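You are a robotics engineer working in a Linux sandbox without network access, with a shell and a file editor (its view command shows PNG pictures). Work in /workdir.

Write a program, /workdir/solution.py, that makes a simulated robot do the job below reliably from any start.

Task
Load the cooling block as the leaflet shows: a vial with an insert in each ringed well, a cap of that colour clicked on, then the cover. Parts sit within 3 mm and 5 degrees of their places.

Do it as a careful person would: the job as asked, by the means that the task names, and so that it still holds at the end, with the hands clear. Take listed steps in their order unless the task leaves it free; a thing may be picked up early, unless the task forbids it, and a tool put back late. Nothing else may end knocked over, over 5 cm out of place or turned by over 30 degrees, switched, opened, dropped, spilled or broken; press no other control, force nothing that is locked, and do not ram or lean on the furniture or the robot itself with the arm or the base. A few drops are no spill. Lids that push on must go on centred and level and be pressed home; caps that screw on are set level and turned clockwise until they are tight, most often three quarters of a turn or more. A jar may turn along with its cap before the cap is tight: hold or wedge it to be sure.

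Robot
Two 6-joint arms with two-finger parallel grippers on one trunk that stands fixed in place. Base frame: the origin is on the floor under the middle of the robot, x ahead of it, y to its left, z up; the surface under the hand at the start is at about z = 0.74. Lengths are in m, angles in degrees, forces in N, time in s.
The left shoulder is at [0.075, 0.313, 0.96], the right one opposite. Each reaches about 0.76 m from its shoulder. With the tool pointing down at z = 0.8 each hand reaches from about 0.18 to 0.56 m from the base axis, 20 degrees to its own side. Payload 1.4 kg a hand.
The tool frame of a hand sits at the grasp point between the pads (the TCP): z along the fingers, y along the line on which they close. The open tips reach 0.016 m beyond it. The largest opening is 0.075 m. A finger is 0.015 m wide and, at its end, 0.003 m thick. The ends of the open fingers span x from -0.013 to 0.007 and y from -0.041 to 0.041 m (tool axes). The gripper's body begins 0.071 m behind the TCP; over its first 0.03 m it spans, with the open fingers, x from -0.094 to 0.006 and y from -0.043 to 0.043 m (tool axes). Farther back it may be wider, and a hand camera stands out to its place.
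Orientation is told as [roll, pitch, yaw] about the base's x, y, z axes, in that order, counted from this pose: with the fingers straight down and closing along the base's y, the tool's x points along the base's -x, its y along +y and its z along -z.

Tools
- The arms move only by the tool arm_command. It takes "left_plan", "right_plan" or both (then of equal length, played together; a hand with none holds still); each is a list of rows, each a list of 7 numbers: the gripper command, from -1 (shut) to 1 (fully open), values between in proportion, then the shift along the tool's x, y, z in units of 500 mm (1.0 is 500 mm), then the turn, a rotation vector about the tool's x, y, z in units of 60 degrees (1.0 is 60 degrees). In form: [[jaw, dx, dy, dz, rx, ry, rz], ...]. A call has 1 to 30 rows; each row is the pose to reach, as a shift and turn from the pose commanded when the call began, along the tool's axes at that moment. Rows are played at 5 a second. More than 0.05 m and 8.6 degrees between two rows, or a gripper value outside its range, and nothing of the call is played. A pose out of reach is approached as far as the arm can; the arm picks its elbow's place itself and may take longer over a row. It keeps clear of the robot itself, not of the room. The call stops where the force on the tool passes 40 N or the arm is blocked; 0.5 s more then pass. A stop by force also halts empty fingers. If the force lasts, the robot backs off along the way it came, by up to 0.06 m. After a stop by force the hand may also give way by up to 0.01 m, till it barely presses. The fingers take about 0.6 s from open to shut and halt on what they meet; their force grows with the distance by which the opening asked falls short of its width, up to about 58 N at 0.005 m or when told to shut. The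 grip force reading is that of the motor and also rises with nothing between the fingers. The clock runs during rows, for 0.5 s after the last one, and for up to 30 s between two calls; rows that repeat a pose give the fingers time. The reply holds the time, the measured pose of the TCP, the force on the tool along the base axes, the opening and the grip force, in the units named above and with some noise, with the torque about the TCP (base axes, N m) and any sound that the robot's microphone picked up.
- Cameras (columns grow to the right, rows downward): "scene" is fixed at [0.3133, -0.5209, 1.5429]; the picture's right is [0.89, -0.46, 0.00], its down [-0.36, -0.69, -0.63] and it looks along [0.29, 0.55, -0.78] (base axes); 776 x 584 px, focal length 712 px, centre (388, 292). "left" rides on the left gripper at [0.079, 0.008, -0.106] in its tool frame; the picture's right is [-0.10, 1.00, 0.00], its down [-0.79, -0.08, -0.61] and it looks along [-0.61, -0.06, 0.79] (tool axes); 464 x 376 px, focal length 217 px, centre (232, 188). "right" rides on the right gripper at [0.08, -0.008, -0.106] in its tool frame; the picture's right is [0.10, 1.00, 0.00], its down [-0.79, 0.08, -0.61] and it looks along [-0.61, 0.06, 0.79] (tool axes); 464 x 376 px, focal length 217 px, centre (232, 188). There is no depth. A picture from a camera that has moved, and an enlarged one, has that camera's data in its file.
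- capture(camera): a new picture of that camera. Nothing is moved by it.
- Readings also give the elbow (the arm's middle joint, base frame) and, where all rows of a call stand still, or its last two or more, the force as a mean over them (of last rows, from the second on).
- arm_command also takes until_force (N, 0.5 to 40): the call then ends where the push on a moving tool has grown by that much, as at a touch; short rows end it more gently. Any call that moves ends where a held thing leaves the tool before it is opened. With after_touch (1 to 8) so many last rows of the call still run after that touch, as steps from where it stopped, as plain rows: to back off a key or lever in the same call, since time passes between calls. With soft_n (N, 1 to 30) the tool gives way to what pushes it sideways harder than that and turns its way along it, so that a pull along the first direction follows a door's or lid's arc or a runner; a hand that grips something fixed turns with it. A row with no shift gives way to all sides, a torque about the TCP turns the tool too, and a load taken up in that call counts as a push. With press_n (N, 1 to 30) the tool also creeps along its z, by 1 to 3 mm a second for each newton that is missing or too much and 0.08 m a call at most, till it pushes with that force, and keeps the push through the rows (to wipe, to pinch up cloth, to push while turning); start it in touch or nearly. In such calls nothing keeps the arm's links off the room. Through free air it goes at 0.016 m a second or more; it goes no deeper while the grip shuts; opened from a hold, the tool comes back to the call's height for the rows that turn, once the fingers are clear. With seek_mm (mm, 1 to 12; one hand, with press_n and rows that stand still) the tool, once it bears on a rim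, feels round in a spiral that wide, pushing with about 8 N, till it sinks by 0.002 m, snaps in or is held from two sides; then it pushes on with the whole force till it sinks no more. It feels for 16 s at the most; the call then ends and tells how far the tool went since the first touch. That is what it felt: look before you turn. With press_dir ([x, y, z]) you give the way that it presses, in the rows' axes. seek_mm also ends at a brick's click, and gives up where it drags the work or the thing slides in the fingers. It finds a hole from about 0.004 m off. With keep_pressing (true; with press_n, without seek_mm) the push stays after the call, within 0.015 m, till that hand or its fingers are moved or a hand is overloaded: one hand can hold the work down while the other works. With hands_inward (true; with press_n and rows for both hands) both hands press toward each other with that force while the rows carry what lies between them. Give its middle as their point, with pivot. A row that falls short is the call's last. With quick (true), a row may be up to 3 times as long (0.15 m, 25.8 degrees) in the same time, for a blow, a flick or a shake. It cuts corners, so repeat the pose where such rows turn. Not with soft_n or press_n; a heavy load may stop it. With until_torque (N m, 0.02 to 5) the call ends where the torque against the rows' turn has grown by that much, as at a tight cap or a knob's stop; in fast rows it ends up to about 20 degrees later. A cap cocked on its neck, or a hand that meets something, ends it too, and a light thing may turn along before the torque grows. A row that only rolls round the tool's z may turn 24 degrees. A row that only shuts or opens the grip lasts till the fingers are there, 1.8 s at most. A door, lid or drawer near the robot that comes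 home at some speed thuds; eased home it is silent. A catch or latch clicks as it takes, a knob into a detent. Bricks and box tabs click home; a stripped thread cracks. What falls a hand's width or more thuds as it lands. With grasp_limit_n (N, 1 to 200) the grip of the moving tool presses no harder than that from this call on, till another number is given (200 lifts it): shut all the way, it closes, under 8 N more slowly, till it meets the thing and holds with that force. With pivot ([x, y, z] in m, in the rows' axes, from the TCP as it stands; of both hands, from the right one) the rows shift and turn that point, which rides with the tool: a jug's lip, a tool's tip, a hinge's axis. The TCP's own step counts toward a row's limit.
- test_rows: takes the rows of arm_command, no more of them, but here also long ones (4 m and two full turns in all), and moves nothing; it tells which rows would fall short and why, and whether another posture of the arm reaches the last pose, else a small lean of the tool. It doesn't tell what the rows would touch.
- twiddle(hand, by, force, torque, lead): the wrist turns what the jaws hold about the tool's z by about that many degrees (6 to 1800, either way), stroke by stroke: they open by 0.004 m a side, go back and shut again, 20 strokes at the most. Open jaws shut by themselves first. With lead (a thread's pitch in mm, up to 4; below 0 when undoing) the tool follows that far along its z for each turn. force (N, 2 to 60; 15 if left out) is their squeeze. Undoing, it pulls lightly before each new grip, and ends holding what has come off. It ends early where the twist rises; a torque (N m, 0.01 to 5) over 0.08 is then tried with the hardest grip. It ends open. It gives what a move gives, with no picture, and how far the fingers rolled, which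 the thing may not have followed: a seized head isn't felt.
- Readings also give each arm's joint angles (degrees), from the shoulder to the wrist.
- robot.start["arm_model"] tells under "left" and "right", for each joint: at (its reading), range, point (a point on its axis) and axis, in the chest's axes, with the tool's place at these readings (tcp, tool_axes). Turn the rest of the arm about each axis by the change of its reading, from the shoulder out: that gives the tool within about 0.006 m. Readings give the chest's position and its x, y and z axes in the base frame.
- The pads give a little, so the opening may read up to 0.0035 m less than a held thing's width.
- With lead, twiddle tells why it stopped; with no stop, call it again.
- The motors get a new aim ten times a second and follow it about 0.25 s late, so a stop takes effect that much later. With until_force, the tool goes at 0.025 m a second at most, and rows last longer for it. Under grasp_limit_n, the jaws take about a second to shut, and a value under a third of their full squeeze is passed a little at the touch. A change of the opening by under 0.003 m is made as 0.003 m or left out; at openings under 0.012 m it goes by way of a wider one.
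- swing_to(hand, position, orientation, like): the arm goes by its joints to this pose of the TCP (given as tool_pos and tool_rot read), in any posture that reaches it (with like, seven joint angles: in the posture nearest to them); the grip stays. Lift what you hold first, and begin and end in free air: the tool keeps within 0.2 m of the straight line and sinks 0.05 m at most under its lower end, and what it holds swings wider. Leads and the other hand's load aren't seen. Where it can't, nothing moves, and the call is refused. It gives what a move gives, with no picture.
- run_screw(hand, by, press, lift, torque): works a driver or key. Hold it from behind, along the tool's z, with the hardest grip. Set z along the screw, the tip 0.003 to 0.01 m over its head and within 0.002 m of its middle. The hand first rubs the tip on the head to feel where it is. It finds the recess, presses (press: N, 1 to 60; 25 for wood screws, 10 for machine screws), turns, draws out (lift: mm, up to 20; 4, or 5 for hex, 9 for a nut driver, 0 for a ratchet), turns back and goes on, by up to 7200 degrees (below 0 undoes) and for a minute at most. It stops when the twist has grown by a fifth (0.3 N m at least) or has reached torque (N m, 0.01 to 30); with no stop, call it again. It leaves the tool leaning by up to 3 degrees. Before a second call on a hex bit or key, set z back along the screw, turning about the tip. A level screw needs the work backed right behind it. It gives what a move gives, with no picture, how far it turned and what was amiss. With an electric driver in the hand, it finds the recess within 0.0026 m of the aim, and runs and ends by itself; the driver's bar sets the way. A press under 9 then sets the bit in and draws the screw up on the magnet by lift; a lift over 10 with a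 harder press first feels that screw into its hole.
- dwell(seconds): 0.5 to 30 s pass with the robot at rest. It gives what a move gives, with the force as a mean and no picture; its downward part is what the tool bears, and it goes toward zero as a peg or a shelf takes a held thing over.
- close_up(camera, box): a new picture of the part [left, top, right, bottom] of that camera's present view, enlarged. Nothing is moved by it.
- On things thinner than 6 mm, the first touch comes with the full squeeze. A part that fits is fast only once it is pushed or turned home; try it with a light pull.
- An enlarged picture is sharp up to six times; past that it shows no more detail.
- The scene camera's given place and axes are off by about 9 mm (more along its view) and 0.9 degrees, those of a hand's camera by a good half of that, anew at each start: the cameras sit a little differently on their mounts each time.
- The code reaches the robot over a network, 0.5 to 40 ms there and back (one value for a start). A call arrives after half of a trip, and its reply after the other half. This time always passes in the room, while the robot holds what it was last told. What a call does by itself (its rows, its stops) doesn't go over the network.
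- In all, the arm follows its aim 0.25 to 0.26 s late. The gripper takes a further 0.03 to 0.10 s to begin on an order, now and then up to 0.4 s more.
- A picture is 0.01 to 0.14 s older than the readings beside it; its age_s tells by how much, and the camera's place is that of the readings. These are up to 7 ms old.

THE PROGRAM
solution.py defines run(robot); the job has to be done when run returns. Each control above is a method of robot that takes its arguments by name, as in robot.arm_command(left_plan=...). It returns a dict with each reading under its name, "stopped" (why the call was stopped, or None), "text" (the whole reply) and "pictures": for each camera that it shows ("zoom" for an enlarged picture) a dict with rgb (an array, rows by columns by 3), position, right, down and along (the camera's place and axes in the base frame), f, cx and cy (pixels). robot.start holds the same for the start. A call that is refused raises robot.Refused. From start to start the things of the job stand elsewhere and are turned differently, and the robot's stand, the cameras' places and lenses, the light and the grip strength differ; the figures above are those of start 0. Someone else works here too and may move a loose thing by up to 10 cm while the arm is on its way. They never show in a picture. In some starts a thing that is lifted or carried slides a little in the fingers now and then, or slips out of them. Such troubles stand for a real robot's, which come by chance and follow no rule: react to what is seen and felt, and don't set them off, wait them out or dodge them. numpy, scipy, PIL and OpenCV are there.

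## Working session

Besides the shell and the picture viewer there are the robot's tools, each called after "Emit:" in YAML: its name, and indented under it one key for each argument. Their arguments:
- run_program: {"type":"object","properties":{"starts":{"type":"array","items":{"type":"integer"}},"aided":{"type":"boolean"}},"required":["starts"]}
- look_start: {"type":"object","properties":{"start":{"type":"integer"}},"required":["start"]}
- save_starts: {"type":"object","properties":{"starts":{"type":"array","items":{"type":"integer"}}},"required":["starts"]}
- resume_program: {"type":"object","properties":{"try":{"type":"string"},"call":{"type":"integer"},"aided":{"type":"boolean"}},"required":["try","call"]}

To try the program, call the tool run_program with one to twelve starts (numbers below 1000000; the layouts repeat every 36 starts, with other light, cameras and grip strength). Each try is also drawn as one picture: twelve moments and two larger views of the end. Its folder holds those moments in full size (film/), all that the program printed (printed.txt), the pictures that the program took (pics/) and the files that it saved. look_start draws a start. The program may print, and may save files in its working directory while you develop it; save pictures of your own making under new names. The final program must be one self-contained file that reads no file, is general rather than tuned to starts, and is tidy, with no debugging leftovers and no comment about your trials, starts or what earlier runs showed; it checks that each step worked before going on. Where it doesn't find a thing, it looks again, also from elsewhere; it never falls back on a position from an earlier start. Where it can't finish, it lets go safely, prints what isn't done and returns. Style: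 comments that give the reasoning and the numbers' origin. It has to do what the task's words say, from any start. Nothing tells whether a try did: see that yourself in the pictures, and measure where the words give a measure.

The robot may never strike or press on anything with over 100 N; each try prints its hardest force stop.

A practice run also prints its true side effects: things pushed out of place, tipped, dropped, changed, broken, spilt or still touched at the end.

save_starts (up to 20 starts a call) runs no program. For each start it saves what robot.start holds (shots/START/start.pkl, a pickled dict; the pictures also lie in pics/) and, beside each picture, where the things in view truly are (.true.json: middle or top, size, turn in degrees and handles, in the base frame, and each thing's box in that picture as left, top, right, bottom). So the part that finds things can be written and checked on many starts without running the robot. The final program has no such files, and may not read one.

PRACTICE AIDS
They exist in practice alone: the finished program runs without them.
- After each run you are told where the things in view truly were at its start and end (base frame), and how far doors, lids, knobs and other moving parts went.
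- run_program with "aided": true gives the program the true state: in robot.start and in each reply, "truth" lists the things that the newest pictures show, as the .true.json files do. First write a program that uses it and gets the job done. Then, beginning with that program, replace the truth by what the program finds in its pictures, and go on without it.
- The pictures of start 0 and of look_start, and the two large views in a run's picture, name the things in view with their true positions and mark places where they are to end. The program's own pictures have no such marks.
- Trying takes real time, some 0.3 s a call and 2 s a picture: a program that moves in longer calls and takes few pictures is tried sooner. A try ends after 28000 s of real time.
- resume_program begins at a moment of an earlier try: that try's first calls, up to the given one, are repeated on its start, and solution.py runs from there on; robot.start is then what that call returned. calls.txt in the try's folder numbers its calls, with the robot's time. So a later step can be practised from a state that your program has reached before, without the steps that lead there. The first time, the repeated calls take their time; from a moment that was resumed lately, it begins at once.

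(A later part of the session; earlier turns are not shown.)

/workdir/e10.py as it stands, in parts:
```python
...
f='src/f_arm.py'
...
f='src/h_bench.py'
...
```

```bash
cd /workdir && sed -n 1420,1900p solution.py
```

```text
KNOB = Kind("knob", "black", [(0, 8.8), (18, 8.8)])
COVER = Kind("cover", None, [(0, 8.8), (71, 8.8)], grip_height=62.5, force=30, depth=18)  # the hand meets only the knob


class Cover(Part):
    """The clear cover, with x along its length."""

    HALF, HEIGHT, WALL = np.array([68, 47]) * MM, 53 * MM, 3 * MM
    looks = None

    def __init__(self, T, bench):
        super().__init__(COVER, T, bench)

    def corners(self, inset=0.0):
        return np.c_[(self.HALF - inset) * [[1, -1], [1, 1], [-1, 1], [-1, -1]], np.zeros(4)]

    def hull(self):
        return np.r_[self.corners(), self.corners() + self.HEIGHT * UP]

    def squared(self, foot):
        yaw = bearing(self.T[:3, 0])
        return pose(turn(UP * (yaw + wrap(bearing(self.bench.block[:3, 0]) - yaw, np.pi))), foot)

    def knob(self, T=None):
        return Part(KNOB, (self.T if T is None else T) @ pose(np.eye(3), self.HEIGHT * UP), self.bench)

    def outline(self, T, view):
        """The walls' outer and inner edges both show; with the outer ones alone it could be fitted a wall off."""
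        eye, edges = apply(inverse(T), view.eye), []
        for inset in (0, self.WALL):
            top, corners = (self.HEIGHT - inset) * UP, self.corners(inset)
            for start, end in zip(corners, np.roll(corners, -1, axis=0)):
                out = unit(np.cross(end - start, UP))
                edges.append((start + top, end + top, out + UP))
                if not inset:
                    edges.append((start, start + top, start))
                if inset or (eye - start) @ out > 0:
                    edges.append((start, end, out - UP))
        knob = self.knob(T)
        return tuple(np.r_[a, b[::2]] for a, b in zip(straight_edges(T, edges, 3 * MM), knob.outline(knob.T, view)))

    def prism(self):
        return Prism(self.T[:3, 3], bearing(self.T[:3, 0]), self.HALF + 3 * MM, apply(self.T, self.hull())[:, 2].max())

    def fit_from(self, T, views, spread):
        """One fit from T. It is turned about its knob, whose place is known best."""
        freedom = motions(np.eye(3), spread[:3], spread[3:])
        return fit_outline(self, T, views, freedom, self.knob(T).middle, 2 * spread[0] + 0.1 * spread[3:].max())

    def fit(self, views, loose=1.0, height=1.5 * MM):
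        """The best of several fits from round about, since its many parallel edges mislead a single one."""
        spread = np.r_[1.5 * MM * loose, 1.5 * MM * loose, height, [1.2 * DEG * loose] * 3]
        best = self.fit_from(self.T, views, spread)
        for k, x in enumerate(np.random.default_rng(0).normal(size=(12, 6))):
            start = nudged(self.T, x * spread, self.knob().middle) if k < 8 else nudged(best.T, 0.4 * x * spread)
            best = max(best, self.fit_from(start, views, 0.7 * spread), key=lambda fit: fit.evidence)
        return best

    def fit_held(self, views, tool):
        fit = self.fit(views, 0.8)
        return fit if fit.share > 0.6 else max(fit, self.fit(views, 2.5, 4 * MM), key=lambda fit: fit.evidence)


def dark_spots(views, middle, half, bench):
    """Places at the height of middle that the views show as dark spots of a knob's size, the darkest first."""
    dark = []
    for view in views:
        image, places = view.from_above(middle, half, 1.0 * MM)
        grey = cv2.GaussianBlur(image.max(2), (0, 0), 1)
        around = cv2.morphologyEx(grey, cv2.MORPH_CLOSE, cv2.getStructuringElement(cv2.MORPH_ELLIPSE, (27, 27)))
        uv = view.project(places)
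        telling = view.shows(uv) * (1.0 - sample(bench.dark_things(view), uv))
        spot = cv2.GaussianBlur(telling * (1 - (grey + 10.0) / (around + 10.0)), (0, 0), 3.5)
        dark.append(np.where(view.shows(uv), spot / (cv2.GaussianBlur(telling, (0, 0), 3.5) + 0.05), np.nan))
    # Against the dark mat, one of the views may hardly show it.
    seen = (~np.isnan(dark)).sum(0)
    dark = (np.nansum(dark, 0) + np.fmin.reduce(dark)) / (seen + 1)
    dark = np.where(seen >= min(len(views), 2), dark, 0) * bench.worth_searching(places)
    if COVER not in bench.astray:
        dark *= bench.block_prisms()[0].beside(places) > 30 * MM
    peaks = (dark == ndimage.maximum_filter(dark, 25)) & (dark > 0.15)
    return places[peaks][np.argsort(-dark[peaks])][:3]


def find_knobs(views, middle, half, bench):
    """Likely knobs near middle. That of a cover that has fallen on something may stand at any height and tilt."""
    def knobs(height):
        spots = dark_spots(views, flat(middle) + (TABLE_Z + height * MM) * UP, half, bench)
        return [Part(KNOB, pose(np.eye(3), spot - KNOB.length / 2 * UP), bench) for spot in spots]

    if COVER not in bench.astray:
        return knobs(69)
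    fits = []
    for knob in sum(map(knobs, (62, 70, 78, 86, 94, 102)), []):
        for loose in (1, 0.4):
            freedom = loose * motions(np.eye(3), [2.5 * MM, 2.5 * MM, 4 * MM], [12 * DEG, 12 * DEG, 0])
            fit = fit_outline(knob, knob.T, views, freedom, knob.middle, 6 * MM * loose)
            knob.T = fit.T
        fits.append((fit.evidence, knob))
    return [knob for _, knob in sorted(fits, key=lambda fit: -fit[0])[:3]]


def find_cover(views, middle, half, bench):
    """The cover near middle; or None. It is turned round each likely knob till its edges fit."""
    cover, spread = Cover(np.eye(4), bench), np.r_[[1.5 * MM] * 3, 2.5 * DEG, 2.5 * DEG, 4 * DEG]
    freedom = motions(np.eye(3), [2.5 * MM, 2.5 * MM, 0], [2 * DEG, 2 * DEG, 0])
    for knob in find_knobs(views, middle, half, bench):
        for view in views:  # one at a time, as the cameras' places disagree by some millimetres
            knob_fit = fit_outline(knob, knob.T, [view], freedom, knob.middle, 6 * MM)
            frame = axis_frame(knob.axis, knob_fit.T[:3, 3])
            starts = [frame @ pose(turn(UP * yaw * DEG), -Cover.HEIGHT * UP) for yaw in range(0, 180, 12)]
            cover.T = max((cover.fit_from(T, [view], spread) for T in starts), key=lambda fit: fit.evidence).T
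            fit = cover.fit([view], 1.5)
            # Among the block's many edges, up to two thirds of either outline find one by chance.
            if fit.share + 0.4 * knob_fit.share > 0.97 and fit.agree.sum() > 200:
                return Cover(fit.T, bench)
    return None

# ---------------------------------------------------------------- choosing grasps

# Spots between the pads (x, z in mm) to lay on a part's axis, and what speaks against each.
# The last two lie near the tip's corners, for thin parts that lie on the table.
PAD_SPOTS = {(1, 13): 0.0, (3.5, 13): 1.0, (0, 10): 1.5, (-4, 14): 1.0, (3, 14): 1.5}
# At about 28 degrees of lean the fingers are narrowest about a standing part, the camera sees
# its foot and the arm reaches the far wells. Beyond the limits the hand's body meets the table.
BEST_LEAN, LEAST_LEAN, MOST_LEAN = 28 * DEG, -47 * DEG, 56 * DEG
# The most lean with which a part is put in, for each strain. To press a cap on with 16 N at 35 degrees, the aim must
# lead by 20 degrees; there the robot takes the arm for blocked. A vial held at over 50 turns in the pads at each touch.
PUTTING_LEANS = {VIAL: (50, 50, 56), INSERT: (56, 56, 56), COVER: (56, 56, 56),
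                 **{cap: (34, 39, 42) for cap in CAPS.values()}}


def lean_of(tool):
    return np.arctan2(tool[:3, 2] @ np.cross(tool[:3, 1], UP), -tool[2, 2])


def azimuth_of(tool):
    return bearing(tool[:3, 1]) - np.pi / 2


def holding(grip, axis, foot, azimuth):
    """The tool's pose, turned towards azimuth, that gives a held part this axis and foot."""
    R = basis(axis, heading(azimuth + np.pi / 2)) @ basis(grip[:3, 2], np.array([0.0, 1.0, 0.0])).T
    return pose(R, foot - R @ grip[:3, 3])


def by_its_ends(grip):
    return abs(grip[1, 2]) > 0.7


class Grasp:
    """A way to take a part: the hand's azimuth and lean, the spare opening, the pads' spot, the height on the part.

    A part that lies at the limit of the reach may be met at a skew; the closing jaws turn it square.
    """

    def __init__(self, part, azimuth, lean, spare, spot, height, skew):
        self.part, self.axes, self.skew, self.cost = part, leaning(azimuth, lean), skew, 0.0
        self.pad = np.array([spot[0], 0, spot[1]]) * MM
        self.ends = abs(self.axes[:, 1] @ part.axis) > 0.7
        kind = part.kind
        self.width, self.height = (kind.length, kind.length / 2) if self.ends else (2 * kind.radius, height)
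        self.opening = self.width + spare + 22 * MM * np.tan(abs(skew))

    @property
    def tool(self):
        """The tool's pose, for the part as it is now known to be."""
        axis, side = self.part.axis, self.axes[:, 1]
        along = (side @ axis) * axis
        R = turn(UP * self.skew) @ turn(turn_between(side, unit(along if self.ends else side - along))) @ self.axes
        return pose(R, self.part.at(self.height) - R @ self.pad)

    def grip_at(self, tool):
        """The part's pose in the tool's axes once the jaws have closed there, and have centred it."""
        grip = inverse(tool) @ nudged(self.part.T, np.r_[0 * UP, self.skew * UP], self.part.at(self.height))
        grip[1, 3] -= apply(grip, self.height * UP)[1]
        return grip

    @property
    def grip(self):
        return self.grip_at(self.tool)

    def gap(self):
        return self.part.bench.clearance(apply(self.tool, hand_points(self.opening)), without=[self.part])


def grasps_for(arm, part):
    """The grasps on a part that keep clear of all else, each with a cost for how far it is from the usual one."""
    kind, natural = part.kind, bearing(part.middle - arm.shoulder)
    heights = {kind.grip_height if part.axis[2] > -0.2 else kind.length - kind.grip_height: 0}
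    if abs(part.axis[2]) > 0.7:
        ways, spots = [(swing * DEG, 0.0) for swing in range(-100, 101, 10)], list(PAD_SPOTS)[:2]
        leans = (10, 20, 24, 28, 32, 36, 40, 44, 48) if part.axis[2] > 0 else (-35, 35, 45)
        leans = (-35, -20, 0, 10, 20, 28, 36, 44) if part.slanted else leans
    else:  # across it, or by its ends where it lies too close along something
        swings, spots = wrap(bearing(part.axis) - natural + np.arange(4) * np.pi / 2), list(PAD_SPOTS)
        ways = [(swing, 0.0) for swing in swings] + [(swing, -np.sign(swing) * 18 * DEG) for swing in swings[::2]]
        leans = (-35, -20, 0, 20, 28, 35, 40, 45)
        if kind in (VIAL, INSERT):  # its usual grip may lie against something
            heights = {0.15 * kind.length: 5, 0.5 * kind.length: 3, 0.85 * kind.length: 3, **heights}
    grasps = []
    for (swing, skew), lean, spare, spot, height in itertools.product(ways, leans, (10, 6), spots, heights):
        if abs(swing + skew) < 108 * DEG:
            grasp = Grasp(part, natural + swing, lean * DEG, spare * MM, spot, height, skew)
            grasp.cost = ((abs(swing) / 60 + abs(lean * DEG - BEST_LEAN) / 12 + abs(skew) / 6) / DEG + (10 - spare) / 3
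                          + PAD_SPOTS[spot] + heights[height] + 8 * abs(grasp.tool[2, 1]))
            grasps.append(grasp)
    hands = {opening: hand_points(opening) for opening in {grasp.opening for grasp in grasps}}
    gaps = part.bench.clearance(np.array([apply(grasp.tool, hands[grasp.opening]) for grasp in grasps]), without=[part])
    for grasp, gap in zip(grasps, gaps):  # a few times the arm's scatter is room enough
        grasp.cost += np.interp(gap / MM, [-1, 0, 2, 4.5], [30, 7, 2.5, 0])
    return [grasp for grasp, gap in zip(grasps, gaps) if gap > -1 * MM]


def depth_for(part, tool, grip):
    """How far a held part can go in before the fingertips meet the rim."""
    if part.kind not in (VIAL, INSERT):
        return part.kind.depth
    hand = hand_points(2 * part.kind.radius)
    tips = apply(tool, hand[hand[:, 2] > 0])[:, 2].min()
    return min(part.kind.depth, tips - (tool @ grip)[2, 3] - 1.5 * MM)


def way_in(arm, part, grip, mouth, host, strain):
    """A pose of the tool that holds the part at its place's mouth, and can take it in from there; or None.

    The hand keeps near the arm's own direction, which leaves room for the other hand to watch, and the
    elbow stays well bent: stretched, the arm scatters twice as much. Strains 1 and 2 ask less of both.
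    """
    natural = bearing(mouth - arm.shoulder)
    if part.kind is COVER:
        tools = [part.squared(mouth) @ pose(turn(UP * half), 0 * UP) @ inverse(grip) for half in (0, np.pi)]
        tools = [T for T in tools if abs(wrap(azimuth_of(T) - natural - 10 * DEG)) < (30, 55, 62)[strain] * DEG]
    else:
        swings = [] if by_its_ends(grip) else (5, -5, 15, -15, -30, -45, -60)
        tools = [holding(grip, UP, mouth, natural + swing * DEG) for swing in swings]
    hand = hand_points(2 * part.kind.radius + 8 * MM)
    bend = (36, 25, 14)[strain] * DEG
    for T in tools:
        if not 12 - 2 * strain < lean_of(T) / DEG < PUTTING_LEANS[part.kind][strain]:
            return None
        depth = depth_for(part, T, grip)
        gap = part.bench.clearance(apply(T, hand) - depth * UP, without=[part, host])
        if depth > 0.4 * part.kind.depth and gap > 2 * MM and arm.reaches(T, bend, CLEAR_Z - mouth[2]):
            return T
    return None


def ways_down(arm, part, grip, lean, spot):
    """Ranked poses of the tool that set a held part down at a spot.

    The best stand it up; it may be let go at a slant from which it rights itself. The next lay it
    across the arm's direction, where it can be taken from either end. The last keeps the hand's lean.
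    """
    kind, natural = part.kind, bearing(spot - arm.shoulder)
    ways = [(2, pose(leaning(natural, lean), spot))]
    if kind is COVER:
        ways += [(0, part.squared(spot) @ pose(turn(UP * half), 0 * UP) @ inverse(grip)) for half in (0, np.pi)]
    elif not by_its_ends(grip):
        swings = [natural + swing * DEG for swing in (0, -30, 30, -60, 60, -85, 85)]
        goals = [(0, azimuth, np.pi / 2 + share * kind.topples_at) for share in (0, 0.2, -0.2, 0.4, -0.4)
                 for azimuth in swings if kind.topples_at > 10 * DEG]
        goals += [(1, azimuth, end + slant * DEG) for slant in (0, 10, -10)
                  for azimuth in swings[-2:] for end in (0, np.pi)]
        ways += [(rank, holding(grip, np.cos(rise) * heading(azimuth) + np.sin(rise) * UP, spot, azimuth))
                 for rank, azimuth, rise in goals]
    for rank, T in ways:
        if LEAST_LEAN < lean_of(T) < MOST_LEAN:
            body = apply(T @ grip, part.hull())
            yield rank, shifted(T, spot - flat(body.mean(0)) - body[:, 2].min() * UP)


def way_down(arm, part, grip, lean, spots, worst=2):
    """The best of these ways, up to this rank, that is in reach and keeps clear of other things; or None."""
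    hand = hand_points((part.kind.length if by_its_ends(grip) else 2 * part.kind.radius) + 10 * MM)
    ways = [way for spot in spots for way in ways_down(arm, part, grip, lean, spot)]
    # Among equals, those come last that bring the wrist over towards the other arm.
    ways.sort(key=lambda way: (way[0], (wrist_of(way[1]) - way[1][:3, 3])[1] / arm.shoulder[1] < -0.2))
    for rank, T in ways:
        points = np.r_[apply(T, hand), apply(T @ grip, part.hull())]
        tips_clear = points[:, 2].min() > TABLE_Z - (2 if rank < 2 else 20) * MM  # it falls by what they lack
        points[:, 2] = np.maximum(points[:, 2], TABLE_Z + 5 * MM)
        if rank <= worst and tips_clear and part.bench.clearance(points, without=[part]) > 10 * MM and arm.reaches(T):
            return T
    return None

# ---------------------------------------------------------------- finding things

# Middles of the patches that are searched, from the block: ahead, and towards the side where the thing is laid out.
# Each search covers 0.3 m square.
SEARCH_PLACES = ((0, 0.2), (-0.07, 0.13), (-0.07, 0.28), (0.03, 0.02), (0.04, 0.3), (-0.2, 0.14), (-0.18, -0.08),
                 (-0.2, 0.36), (0, -0.17))
# The stances in which each arm is measured: the TCP's place from the block's top, and the hand's swing and lean
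# in degrees. They span the postures in which that arm will work.
STANCES = {"left": [((-0.05, 0.06, 0.12), 0, 20), ((-0.03, 0, 0.08), -15, 32), ((-0.03, 0.03, 0.08), 25, 28),
                    ((-0.18, 0.12, 0.08), 0, 20), ((0, 0.22, 0.08), -45, 25), ((-0.05, 0.2, 0.16), -25, 5)],
           "right": [((-0.1, -0.1, 0.18), 0, 10), ((-0.08, -0.07, 0.13), 0, 25), ((-0.05, -0.17, 0.14), 25, 10),
                     ((-0.03, 0, 0.1), -15, 34), ((-0.08, -0.05, 0.1), 20, 30)]}


class Lookout:
    """The two hands as cameras, and what they have found."""

    def __init__(self, robot):
        self.robot = robot
        self.left, self.right = Arm(robot, "left"), Arm(robot, "right")
        self.bench = Bench()
        self.loaded = {}  # for each colour, the parts that are in its well, from the bottom up
        self.watcher = None  # the arm that is parked to watch the block
        self.vain_searches = 0

    def other(self, arm):
        return self.right if arm is self.left else self.left

    def beside_block(self, x, y):
        return flat(self.bench.block[:3, 3]) + [x, y, TABLE_Z]

    # -- placing the cameras

    def visit(self, arm, point, swing, lean):
        """Swings the TCP to a point, turned by swing from the arm's own direction and leaning as the reach needs."""
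        for more in (0, 5, 10, 15, 20):
            T = pose(leaning(bearing(point - arm.shoulder) + swing * DEG, (lean + more) * DEG), point)
            if arm.joints_for(T) is not None:
                self.make_room(arm, T)
                try:
                    self.leave_for(arm, T)
                    return True
                except self.robot.Refused:
                    break
        return False

    def leave_for(self, arm, T):
        if arm is self.watcher:
            self.watcher = None
        arm.rise()
        arm.swing(T)

    def park(self, arm):
        """High up before its own shoulder, out of the way."""
        self.leave_for(arm, pose(leaning(0, 15 * DEG), [0.36, 1.1 * arm.shoulder[1], 0.96]))

    def make_room(self, arm, T):
        """Parks the other arm if this one would come near it at T; the wrists' motors stand far out."""
        other = self.other(arm).tool
        hands = np.linalg.norm(apply(T, OPEN_HAND)[:, None] - apply(other, OPEN_HAND), axis=2).min()
        if hands < 0.08 or norm(wrist_of(T) - wrist_of(other)) < 0.29:
            self.park(self.other(arm))

    def watch(self, arm):
        """Parks a hand low beside the block, where it sees the wells from another side than the working hand."""
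        if self.watcher is not arm:
            side = np.sign(arm.shoulder[1])
            for azimuth in -side * np.array([35, 50, 65, 80]) * DEG:  # farther round if the block stands near the trunk
                point = self.beside_block(0, 0) - 0.192 * heading(azimuth - side * 2 * DEG) + 0.106 * UP
                T = pose(leaning(azimuth, 33 * DEG), point)
                if arm.joints_for(T, bend=15 * DEG) is not None:
                    break
            self.make_room(arm, T)
            self.leave_for(arm, T)
            arm.set_jaws(FULL_OPENING)  # clears its camera's view
            self.sight(arm)
            self.watcher = arm

    def views_of(self, arm, middle, half):
        """Pictures of a place from three sides."""
        ahead = heading(bearing(middle - arm.shoulder))
        views = []
        for side in (0, -1, 1):
            point = middle + 0.17 * UP - 0.02 * ahead + side * 0.06 * np.cross(UP, ahead)
            if self.visit(arm, point, -25 * side, 3) or self.visit(arm, point - 0.06 * ahead, -20 * side, 10):
                views.append(self.look(arm, middle, half))
        return views

    def look(self, arm, point, half):
        """A close-up in which what either hand covers is marked as hidden."""
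        view = arm.look(point, half)
        self.other(arm).hide_hand(view, self.other(arm).tool)
        return view

    # -- the block and the arms' errors

    def spot_block(self, arm, about):
        """Looks down from high up till the block's wells and its three rings show.

        Gives its pose and rings, and the view with the camera's pose as that block shows it.
        """
        side = np.sign(arm.shoulder[1])
        for x, y in ((-0.07, 0.12), (-0.09, 0.0), (-0.05, 0.22), (-0.15, 0.05)):
            point = np.array([about[0] + x, about[1] + side * y, 0.95])
            for across in (-0.12, 0.0, -0.24) if self.visit(arm, point, 5 * side, 5) else ():
                middle = np.array([point[0] + 0.08, point[1] + side * across, BLOCK_TOP_Z])
                view = self.look(arm, middle, 0.16)
                found = find_block(view, middle, 0.16)
                if found:
                    block, spots, wells = found
                    arm.trust(view, camera_from_spots(view, spots, wells, block))
                    view = self.look(arm, block[:3, 3], 0.09)
                    camera = register(view, block, slack=6 * MM)
                    if camera is not None:
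                        view.camera = camera
                        rings = ring_colours(view, block)
                        if len(set(rings.values())) == 3:
                            return block, rings, view
                    arm.bias = np.eye(4)
        raise Trouble("the block with its three rings wasn't found")

    def sight(self, arm):
        """One sighting of the block for the arm's error model; tells whether there was one."""
        block = self.bench.block
        for half in (0.09, 0.13) if arm.sightings else (0.13, 0.1, 0.17):
            view = self.look(arm, block[:3, 3], half)
            found = find_block(view, block[:3, 3], 0.16) if len(arm.sightings) < 4 else None
            if found:  # the model may still miss by more than a well's pitch
                guess, spots, wells = found
                view.camera = camera_from_spots(view, spots, wells * np.sign(guess[:3, 0] @ block[:3, 0]), block)
            view.camera = self.registered(view, 6 * MM)
            if view.camera is not None:
                arm.learn(view.q, view.camera)
                if len(arm.sightings) < 4:
                    arm.cast = arm.cast * colour_cast(view, block)
                return True
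        return False

    def registered(self, view, slack):
        """The true pose of a view's camera as the block shows it; None if the block doesn't show where it should."""
        bench, first, hidden = self.bench, view.camera, view.hidden
        for part in bench.parts + [arm.held for arm in (self.left, self.right) if arm.held]:
            if part.kind is not COVER:
                view.hide(apply(part.T, part.hull()), 1.0 * MM)
        view.camera = camera = register(view, bench.block, bench.rings.values(), slack)
        agree = camera is not None and rings_agree(view, bench.block, bench.rings)
        view.camera, view.hidden = first, hidden
        return camera if agree else None

    def find_fingers(self, arm):
        """Finds where the fingertips truly are before the camera; tells whether they showed."""
        view = arm.look(apply(arm.tool, np.array([0, 0, 8 * MM])), 0.056)
        view.camera, view.hidden[:] = arm.mount, 0
        freedom = motions(np.eye(3), [5 * MM] * 3, [0, 0, 0.4 * DEG])
        # The camera's place is least sure along its view; from a wrong distance only one finger would be fitted.
        starts = [pose(np.eye(3), d * MM * arm.mount[:3, 2]) for d in (0, -8, 8, -16, 16)]
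        fit = max((fit_outline(Fingers(arm.width), T, [view], freedom, np.zeros(3), 11 * MM) for T in starts),
                  key=lambda fit: fit.evidence)
        if fit.share > 0.7:
            arm.seat = inverse(fit.T) @ arm.mount
        return fit.share > 0.7

    def calibrate(self, arm):
        """Shows the arm the block from several stances, coming lower as its errors become known."""
        fingers = False
        for offset, swing, lean in STANCES[arm.side]:
            point = self.bench.block[:3, 3] + offset
            point[2] = max(point[2], 0.93 - 0.04 * len(arm.sightings))
            if self.visit(arm, point, swing, lean):
                self.sight(arm)
                fingers = fingers or (lean > 20 and self.find_fingers(arm))  # leaning, they show against the leaflet
        if len(arm.sightings) < 3 or not fingers:
            raise Trouble(f"the {arm.side} hand's true place couldn't be measured")

    def get_bearings(self):
        """Finds the block, and measures both arms against it."""
        bench = self.bench
        for arm in (self.right, self.left):
            arm.sightings, arm.errors = [], 0 * arm.errors
        self.park(self.right)
        bench.block, bench.rings, view = self.spot_block(self.left, (0.51, 0.0))  # the middle of what both arms reach
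        self.left.learn(view.q, view.camera)
        self.calibrate(self.left)
        bench.block = self.left.rebase() @ bench.block
        bench.wall_x = bench.block[0, 3] + 0.095
        self.calibrate(self.right)

    def follow_block(self, arm):
        """Makes sure of the block's place; if it has been moved, what stands in it has gone with it."""
        bench = self.bench
        self.watch(arm)
        if self.registered(self.look(arm, bench.block[:3, 3], 0.09), 3 * MM) is not None:
            return
        block, rings, view = self.spot_block(arm, bench.block[:3, 3])
        block = arm.camera_at(view.q)[0] @ inverse(view.camera) @ block
```

```bash
cd /workdir && sed -n 1900,2395p solution.py
```

```text
        block = arm.camera_at(view.q)[0] @ inverse(view.camera) @ block
        turned = 0 if rings == bench.rings else np.pi  # its frame may have come out the other way round
        block = pose(turn(UP * (bearing(block[:3, 0]) + turned)), flat(block[:3, 3]) + BLOCK_TOP_Z * UP)
        for part in sum(self.loaded.values(), []):
            part.T = block @ inverse(bench.block) @ part.T
        bench.block, arm.bias = block, np.eye(4)

    def look_both(self, arm, point, half):
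        """Close-ups of a point over the block from both hands, each placed by the wells that it shows."""
        views, placed = [], 0
        for camera_arm in (arm, self.other(arm)):
            view = self.look(camera_arm, point, half)
            camera = self.registered(view, 3 * MM)
            if camera is None:
                camera = self.registered(view, 7 * MM)
            if camera is not None:
                camera_arm.trust(view, camera)
                placed += 1
            views.append(view)
        if not placed:
            raise Trouble("the block isn't where it was")
        return views

    # -- the loose things

    def loose(self, kind):
        return [part for part in self.bench.parts if part.kind is kind and part not in sum(self.loaded.values(), [])]

    def anchor(self, arm, view, point):
        """Places a view of a point on or beside the block or the board by that; tells whether it showed."""
        board = self.bench.board
        if self.bench.block_prisms()[0].beside(point) < 15 * MM:
            camera = self.registered(view, 5 * MM)
            if camera is not None:
                arm.trust(view, camera)
            return camera is not None
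        if not board or board.prisms()[0].beside(point) > 30 * MM:
            return False
        freedom = motions(np.eye(3), [3 * MM, 3 * MM, 1.5 * MM], [0.3 * DEG, 0.3 * DEG, 1.2 * DEG])
        fit = fit_outline(board, board.T, [view], freedom, board.T[:3, 3], 9 * MM)
        if fit.share < 0.5 or fit.agree.sum() < 40:
            return False
        arm.trust(view, board.T @ inverse(fit.T) @ view.camera)
        return True

    def forget_board(self):
        """Strikes out the board and all that was noted on it."""
        bench = self.bench
        if bench.board:
            plate, bench.board = bench.board.prisms()[0], None
            bench.parts = [part for part in bench.parts if part.kind is COVER or plate.beside(part.middle) > 0]

    def survey(self, middle):
        """Looks for the missing small parts round middle. If the board is there, all on and near it is noted anew."""
        bench, half = self.bench, 0.15
        views = self.views_of(self.left, middle, half + 0.02)
        if not views:
            return
        board = find_board(views, middle, half + 0.01)
        if board:
            self.forget_board()
            bench.board = board
        if not bench.board:  # without its rails, nothing on it could be told or reached safely
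            return
        board_nearer = board and norm(board.T[:3, 3] - middle) < norm(bench.block[:3, 3] - middle)
        for view in views:
            view.by_block = camera = self.registered(view, 5 * MM)
            if board and (board_nearer or camera is None):
                by_board, share = seen_from(board, view)
                camera = by_board if share > 0.5 else camera
            view.camera = view.camera if camera is None else camera
        for kind, count in STOCK.items():
            for part in self.loose(kind):
                if board and np.abs(part.middle - middle)[:2].max() < half - 0.02:
                    bench.parts.remove(part)
            missing = count - sum(part.kind is kind for part in bench.parts)
            if missing > 0:
                search = Search(bench, kind, views, middle)
                bench.parts += search.find(middle, half, missing, propped=kind in bench.astray)

    def survey_for_cover(self, middle):
        views = self.views_of(self.right, middle + 0.04 * UP, 0.19)
        for view in views if COVER in self.bench.astray else ():
            camera = self.registered(view, 5 * MM)
            view.camera = view.camera if camera is None else camera
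        cover = find_cover(views, middle, 0.17, self.bench) if views else None
        self.bench.parts += [cover] if cover else []

    def find(self, kind, last_seen=None):
        """The loose parts of a kind. If there is none, the table is searched from the likeliest place outwards."""
        bench = self.bench
        # The small parts are laid out to the block's left and the cover to its right; either may have been moved.
        side, survey = (-1, self.survey_for_cover) if kind is COVER else (1, self.survey)
        # A repeated search looks from a little elsewhere.
        aside = 0.03 * heading(2.4 * self.vain_searches) * (self.vain_searches > 0)
        places = [self.beside_block(x, side * y) + aside for x, y in SEARCH_PLACES]
        for middle in places:
            if kind is not COVER and not bench.board:
                survey(middle)
        if last_seen is not None:
            survey(flat(last_seen) + TABLE_Z * UP)
        for middle in places:
            if not self.loose(kind):
                survey(middle)
        if not self.loose(kind):
            self.vain_searches += 1
            bench.failures = []  # those places get another chance, as nothing else is left
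            raise Trouble(f"no {kind.name} was found")
        return self.loose(kind)

# ---------------------------------------------------------------- the job

ATTEMPTS = 12  # at each step


def pale_in_mouth(view, vial):
    """How pale it is just inside a vial's mouth, where the rim of an insert would be."""
    rim = 3.3 * MM * circle(36)
    rim = rim[rim @ (view.eye - vial.top) < 0]  # its far side isn't hidden by the glass
    points = vial.top + rim[:, None] - np.linspace(0, 3 * MM, 7)[:, None] * UP
    return np.median(sample(view.rgb, view.project(points)).min(2).max(1))


class Job(Lookout):
    """The left hand loads the small parts and the right one the cover, while the other hand's camera watches."""

    def __init__(self, robot):
        super().__init__(robot)
        self.last_seen = None  # where a part went missing or was put down
        self.tried = []  # the tool's poses for the grasps of the present step

    # -- taking and putting down

    def hide_nearer(self, view, part):
        for other in self.bench.parts:
            if other.kind is not COVER and norm(other.middle - view.eye) < norm(part.middle - view.eye) - 12 * MM:
                view.hide(apply(other.T, other.hull()), 0.5 * MM)

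    def lose(self, part, why):
        self.last_seen = part.middle
        self.bench.failures.append(part.middle)
        if part in self.bench.parts:
            self.bench.parts.remove(part)
        raise Trouble(why)

    def look_at(self, arm, grasp, near):
        """Finds a part again from the hand above it, and tells whether the grasp still suits it."""
        part, kind = grasp.part, grasp.part.kind
        view = self.look(arm, part.middle, 0.11 if kind is COVER else 0.07)
        anchored = kind is not COVER and self.anchor(arm, view, part.middle)
        self.hide_nearer(view, part)
        first = Part(kind, part.T, self.bench)
        height = 2.5 * MM if near and not anchored else 0.5 * MM  # only from near does its size tell its distance
        fit = part.refit(view, height)
        if near and fit.visible.sum() < 10:  # it lies behind something from here, so the look from higher up must do
            return True
        if kind is not COVER and not near:  # from near, the fingers or a rail may hide what tells its ends apart
            turned = first.reversed().refit(view, height)
            fit = turned if turned.evidence > fit.evidence + 10 else fit
        if fit.share < 0.55:
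            if kind is not COVER and not anchored and self.bench.ground(first.middle) > TABLE_Z:
                self.forget_board()
            self.lose(part, "it isn't where it was")
        part.T = fit.T
        if kind is not COVER:  # it rests where it did, so a change of height is the arm's error
            lift = (first.middle[2] - part.middle[2]) * UP
            part.T = shifted(part.T, lift)
            arm.trust(view, shifted(view.camera, lift))
        return part.axis @ first.axis > 0 and grasp.gap() > -1.5 * MM

    def pick(self, arm, grasp):
        """Takes a part, unless a closer look shows that it needs another grasp; tells whether it did."""
        part, kind = grasp.part, grasp.part.kind
        self.tried.append(grasp.tool)
        self.make_room(arm, grasp.tool)
        arm.opening = grasp.opening
        arm.travel(shifted(grasp.tool, 25 * MM * UP))
        if not self.look_at(arm, grasp, near=False):
            return False
        hover = arm.above(grasp.tool, max(part.top[2], part.prism().top) + 5 * MM)
        arm.move(shifted(hover, (arm.tool[2, 3] - hover[2, 3]) * UP), hover, step=8 * MM)
        if not self.look_at(arm, grasp, near=True):
            return False
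        arm.settle(shifted(grasp.tool, (hover[2, 3] - grasp.tool[2, 3]) * UP), 1.5 * MM, 4 * MM)
        arm.move(grasp.tool, step=6 * MM, touching=True)
        if arm.tool[2, 3] > grasp.tool[2, 3] + 5 * MM:
            self.lose(part, "the fingers met something on the way down")
        arm.settle(grasp.tool, 1.2 * MM, 1.0 * MM, tries=2)
        # The grip on anything as thin as an insert ignores the limit, so it is eased by asking for less.
        arm.set_jaws(grasp.width - (2.7 if grasp.width < 8 * MM else 4.5) * MM, 6, grasp_limit_n=kind.force)
        if not arm.gripping or arm.width > grasp.width + 2 * MM:
            self.lose(part, "the jaws didn't close on it")
        arm.held, arm.grip, arm.snapped = part, grasp.grip_at(arm.tool), False
        self.bench.parts.remove(part)
        arm.move(shifted(arm.tool, 22 * MM * UP), step=3 * MM, touching=True)  # slowly out of its hole
        return True

    def let_go(self, arm):
        part, arm.held = arm.held, None
        self.last_seen = apply(arm.tool @ arm.grip, part.kind.length / 2 * UP)
        arm.set_jaws(max(arm.width, 2 * part.kind.radius) + 10 * MM)
        arm.move(shifted(arm.tool, 30 * MM * UP), step=6 * MM)

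    def spots(self, arm):
        """Places on the free mat between the robot and the block."""
        side = np.sign(arm.shoulder[1])
        places = ((0.34, 0.12), (0.32, 0.08), (0.33, 0.0), (0.32, 0.2), (0.32, 0.32), (0.33, -0.08))
        return [np.array([x, self.bench.block[1, 3] + side * y, TABLE_Z]) for x, y in places]

    def set_down(self, arm):
        """Puts the held part on the mat, so that it can be taken in a better way."""
        T = way_down(arm, arm.held, arm.grip, lean_of(arm.tool), self.spots(arm))
        if T is None:
            raise Trouble("there is no place to put it down")
        self.make_room(arm, T)
        arm.travel(T)
        arm.move(shifted(T, 8 * MM * UP), step=8 * MM)
        arm.touch_down(T)
        self.let_go(arm)

    def plan(self, arm, parts, mouth, host):
        """The cheapest grasp on any of these parts, and whether the part can go straight from it into its place."""
        def way(grasp, stage):
            if stage < 2:
                return way_in(arm, grasp.part, grasp.grip, mouth, host, strain=stage)
            return way_down(arm, grasp.part, grasp.grip, lean_of(grasp.tool), self.spots(arm), worst=stage - 2)

        grasps = [grasp for part in parts for grasp in grasps_for(arm, part)]
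        for grasp in grasps if self.tried else ():  # what has failed once isn't simply tried again
            changes = [difference(T, grasp.tool) for T in self.tried]
            grasp.cost += 2 * sum(norm(change[:3]) < 15 * MM and norm(change[3:]) < 15 * DEG for change in changes)
        grasps.sort(key=lambda grasp: grasp.cost)
        best, least = None, np.inf
        for stage, extra in enumerate((0, 4, 10, 16, 22)):
            for grasp in grasps:
                if grasp.cost + extra >= least:
                    break
                if way(grasp, stage) is not None and arm.reaches(grasp.tool):
                    best, least = (grasp, stage < 2), grasp.cost + extra
        if not best:
            self.lose(parts[0], "there is no way to take it")
        return best

    def fetch(self, arm, kind, mouth, host):
        """Takes a part so that it can go into its place; one that lies badly for that goes by way of the mat."""
        for _ in range(6):
            parts, self.last_seen = self.find(kind, self.last_seen), None
            grasp, direct = self.plan(arm, parts, mouth, host)
            if self.pick(arm, grasp):
                if direct:
                    return
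                self.set_down(arm)
        raise Trouble("it couldn't be taken the right way up")

    # -- putting in

    def measure(self, arm, mouth, host):
        """Finds the held part, and the vial that it goes to, from both hands."""
        part = arm.held
        if not arm.gripping:
            raise Trouble("it has left the hand")
        part.T = arm.tool @ arm.grip
        apart = norm(part.at(0) - mouth)
        views = self.look_both(arm, (mouth + part.at(part.kind.grip_height / 2)) / 2 - 5 * MM * UP,
                               0.11 if part.kind is COVER else 0.047 + apart / 2)
        part.T = arm.tool @ arm.grip
        for view in views:
            self.hide_nearer(view, part)
        unhidden = [view.hidden for view in views]
        for view in views if part.kind is INSERT else ():  # the vial's rim would pass for its foot
            view.hide(apply(host.T, host.kind.surface(2 * MM)), 1 * MM)
        fit = part.fit_held(views, arm.tool)
        if part.kind is not COVER and part.at(0)[2] > mouth[2] + 10 * MM:  # both its ends are in sight
            turned = part.reversed().fit_held(views, arm.tool)
            fit = turned if turned.evidence > fit.evidence + 20 else fit
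        # Among the cover's many edges, four points in ten find one by chance; it must do better than that in each view.
        if fit.share < 0.45 or (part.kind is COVER and fit.shares.min() < 0.5):
            raise Trouble("it doesn't show in the hand as it should")
        part.T, arm.grip = fit.T, inverse(arm.tool) @ fit.T
        if not part.upright:
            raise Trouble("it isn't upright in the hand")
        if host and part.at(0)[2] > mouth[2] - 2 * MM:  # a vial has some play in its well
            for view, hidden in zip(views, unhidden):
                view.hidden = hidden | view.shadow(apply(part.T, part.hull()))
            freedom = motions(np.eye(3), [0.3 * MM, 0.3 * MM, 0], [1 * DEG, 1 * DEG, 0])
            host.T = host.squared(host.at(0))
            fit = fit_outline(host, host.T, views, freedom, host.at(9 * MM), 2 * MM)
            if fit.share < 0.35:
                raise Trouble("the vial doesn't show in its well")
            host.T = fit.T

    def tool_to_put(self, arm, foot):
        return arm.held.squared(foot) @ inverse(arm.grip)

    def guide(self, arm, mouth, host):
        """Brings the held part's foot past the rim of its place.

        The arm comes to rest about 0.7 mm off however often it is corrected, which is more than the
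        parts' play. So it tries: aimed 6 mm past the rim it presses with a few newtons at most, and
        the pictures tell whether the part went in.
        """
        part = arm.held
        for _ in range(30):
            self.measure(arm, mouth, host)
            mouth = host.top if host else mouth
            low, high = np.array(part.rim_heights()) - mouth[2]
            off = norm(flat(part.at(0) - mouth))
            if high < -2.5 * MM and off < 3.5 * MM:
                return mouth
            over, touch, inside = (self.tool_to_put(arm, mouth + z * MM * UP) for z in (3, 1, -6))
            if low < 0.5 * MM:
                arm.move(shifted(arm.tool, (3 * MM - low) * UP), over, step=2 * MM)
            if off < 2.2 * MM and low < 7 * MM:
                arm.move(touch, inside, step=1.5 * MM, touching=True)
            elif low > 7 * MM:  # a large correction is checked before the way down
                arm.move(shifted(over, (low - 3 * MM) * UP), *[over] * (off < 8 * MM), step=6 * MM)
            elif low >= 0.5 * MM:
                arm.move(over, step=3 * MM)
        raise Trouble("it doesn't go in")

    def press_home(self, arm, host):
        """Pushes the held cap on, a little harder each time, till it is heard or seen to snap."""
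        q, point = arm.q, arm.held.top
        for force in (6, 12, 16, 19, 22, 25, 28):
            try:
                arm.push(q, point, [force - 2, force])
            except Trouble:  # the robot may take the pressing arm for blocked, and then ends the push itself
                if arm.snapped:
                    return
                raise
            if arm.snapped:
                break
        else:
            self.measure(arm, host.top, host)
            arm.snapped = arm.held.at(0)[2] < host.top[2] - 7.4 * MM  # a loose cap stops at 7 mm
        arm.push(arm.q, point, [force / 2, 0])
        if not arm.snapped:
            raise Trouble("it didn't snap on")

    def deliver(self, arm, mouth, host):
        part = arm.held
        arm.rise()
        self.watch(self.other(arm))
        ways = (way_in(arm, part, arm.grip, mouth, host, strain) for strain in range(3))
        T = next((T for T in ways if T is not None), None)
        if T is None:
            raise Trouble("as it is held it can't be put in")
        arm.travel(T)
        mouth = self.guide(arm, mouth, host)
        home = self.tool_to_put(arm, mouth - depth_for(part, arm.tool, arm.grip) * UP)
        if part.kind in CAPS.values():
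            self.press_home(arm, host)
        elif part.kind is COVER:
            arm.touch_down(home)
        else:
            arm.move(home, step=3 * MM, touching=True)
        self.let_go(arm)

    # -- checking

    def place_of(self, kind, colour):
        """The middle of the rim that a part goes past, and the vial whose rim that is."""
        if kind is COVER:
            return self.bench.block[:3, 3], None
        if kind is VIAL:
            return apply(self.bench.block, WELLS[self.bench.rings[colour]]), None
        return self.loaded[colour][0].top, self.loaded[colour][0]

    def confirm(self, arm, kind, colour):
        """Looks whether a part sits in its place, and notes it if so."""
        bench = self.bench
        mouth, host = self.place_of(kind, colour)
        if kind is COVER:
            part = Cover(shifted(bench.block, -kind.depth * UP), bench)
        else:  # a vial stands on its well's floor, an insert on its vial's; a cap's skirt reaches down over the neck
            sunk = {VIAL: mouth[2] - HOLE_FLOOR_Z, INSERT: 42.5 * MM}.get(kind, kind.depth)
            well = apply(bench.block, WELLS[bench.rings[colour]])
            part = Part(kind, axis_frame(UP, flat(well) + (mouth[2] - sunk) * UP), bench)
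        views = self.look_both(arm, part.at(kind.length - 20 * MM), 0.08 if kind is COVER else 0.048)
        if kind is INSERT:
            seen = pale_in_mouth(views[0], host) > 125  # of 255; amber glass gives under 90, an insert about 220
        else:
            sign = part.knob() if kind is COVER else part  # the cover's own edges are too faint to be sure of
            for view in views:
                self.hide_nearer(view, sign)
            fit = sign.fit(views, 0.5, 0.7 * MM)
            off = difference(fit.T, sign.T)
            # A vial's play lets it lean by 2 degrees, which moves its cap by 1.5 mm.
            seen = fit.share > 0.55 and norm(off[:2]) < 3 * MM and abs(off[2]) < 2 * MM and norm(off[3:]) < 4 * DEG
            if seen and kind in CAPS.values() and not arm.snapped:  # it only lies on the vial: it must be taken again
                bench.parts = [other for other in bench.parts if other.kind is not kind] + [Part(kind, fit.T, bench)]
                return False
        if seen:
            bench.parts = [other for other in bench.parts
                           if other.kind is not kind or norm(other.middle - part.middle) > 10 * MM] + [part]
            self.loaded.setdefault(colour, []).append(part)
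            self.last_seen = None
        return seen

    def recover(self, arm, kind, colour, put_down):
        """Brings the hand into free air after a mishap; tells whether the part has got to its place even so."""
        if arm.held and (arm.snapped or not arm.gripping):
            self.let_go(arm)
        elif not arm.held:
            arm.set_jaws(max(arm.width + 4 * MM, 2 * kind.radius + 6 * MM))
        arm.rise()
        self.follow_block(self.other(arm))
        if arm.held:
            if put_down:
                self.set_down(arm)
            return False
        self.bench.astray.add(kind)
        mouth = self.place_of(kind, colour)[0]
        above = mouth + 1.7 * kind.length * UP  # the part may have come to lie askew there
        arm.travel(pose(leaning(bearing(mouth - arm.shoulder), 35 * DEG), above))
        return self.confirm(arm, kind, colour)

    def complete(self, name, kind, colour=None):
        """One step of the leaflet, tried till it shows as done."""
        arm = self.right if kind is COVER else self.left
        arm.snapped, self.tried, self.vain_searches = False, [], 0
        for attempt in range(ATTEMPTS):
            try:
                if attempt and self.recover(arm, kind, colour, put_down=attempt % 2 == 0):
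                    return
                if not arm.held:
                    self.fetch(arm, kind, *self.place_of(kind, colour))
                self.deliver(arm, *self.place_of(kind, colour))
                if self.confirm(arm, kind, colour):
                    return
                print(f"{name}: it doesn't show in its place")
            except (Trouble, self.robot.Refused) as trouble:
                print(f"{name}: {trouble}")
            if self.vain_searches == 3:
                break
        raise Trouble(f"{attempt + 1} attempts failed")

    def prepare(self):
        for _ in range(3):
            try:
                self.get_bearings()
                break
            except (Trouble, self.robot.Refused) as trouble:
                print(f"measuring: {trouble}")
        else:
            raise Trouble("the block couldn't be measured")
        self.survey_for_cover(self.beside_block(0, -0.2))
        self.watch(self.right)

    def inspect(self):
        """Looks through the cover, from both hands, whether all caps still show in their places."""
        views = self.look_both(self.right, self.bench.block[:3, 3] + 15 * MM * UP, 0.08)
        for colour in CAP_COLOURS:
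            cap = self.loaded[colour][-1]
            points = apply(cap.T, cap.kind.surface(2 * MM, 2 * MM))
            share = max(has_colour(sample(view.rgb, view.project(points)), colour, 0.45).mean() for view in views)
            if share < 0.4:
                raise Trouble(f"the {colour} cap doesn't show in its place under the cover")

    def finish(self):
        """Puts down what a hand still holds, and takes both hands away."""
        for arm in (self.right, self.left):
            for _ in range(4):
                try:
                    if arm.held:
                        (self.let_go if arm.snapped else self.set_down)(arm)
                    self.park(arm)
                    break
                except (Trouble, self.robot.Refused) as trouble:
                    print(f"clearing the {arm.side} hand: {trouble}")


def steps():
    """The leaflet's order: all vials, all inserts, all caps, the cover.

    The red well is the nearest to the left hand, so it comes last: the hand needn't reach over its vial.
    """
    colours = ("yellow", "green", "red")
    return ([(f"the vial in the {colour} well", VIAL, colour) for colour in colours] +
            [(f"the insert in the {colour} well", INSERT, colour) for colour in colours] +
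            [(f"the {colour} cap", CAPS[colour], colour) for colour in colours] + [("the cover", COVER, None)])


def run(robot):
    job, to_do = Job(robot), steps()
    try:
        job.prepare()
        while to_do:
            job.complete(*to_do[0])
            to_do.pop(0)
        job.inspect()
        print("The block is loaded and covered.")
    except (Trouble, robot.Refused) as trouble:
        print(f"Stopped: {trouble}. Not done: {'; '.join(step[0] for step in to_do) or 'the final check'}.")
    finally:
        job.finish()
```

```bash
cd /workdir
cat > t60.py <<'E'
"""pictures by picture number: COLS RUN from to step scale"""
import sys,glob,cv2,numpy as np
c,d,a,b,st,sc=int(sys.argv[1]),sys.argv[2],int(sys.argv[3]),int(sys.argv[4]),int(sys.argv[5]),float(sys.argv[6])
fs=sorted((int(f.split('/')[-1].split('_')[0]),f) for f in glob.glob(d+'/pics/*zoom.png')); fs=[(n,f) for n,f in fs if a<=n<=b][::st]
ims=[cv2.putText(cv2.resize(cv2.imread(f),(int(464*sc),int(376*sc)),interpolation=cv2.INTER_AREA),str(n),(4,16),0,.55,(255,0,255),2) for n,f in fs]
ims+=[0*ims[0]]*(-len(ims)%c); cv2.imwrite('v/m.png',np.vstack([np.hstack(ims[i:i+c]) for i in range(0,len(ims),c)])); print(len(fs))
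E
python t60.py 7 runs/043_start1132 280 385 1 0.45; cp v/m.png v/m1132.png; python t60.py 7 runs/043_start1134 285 385 1 0.45; cp v/m.png v/m1134.png
```

```text
34
38
```

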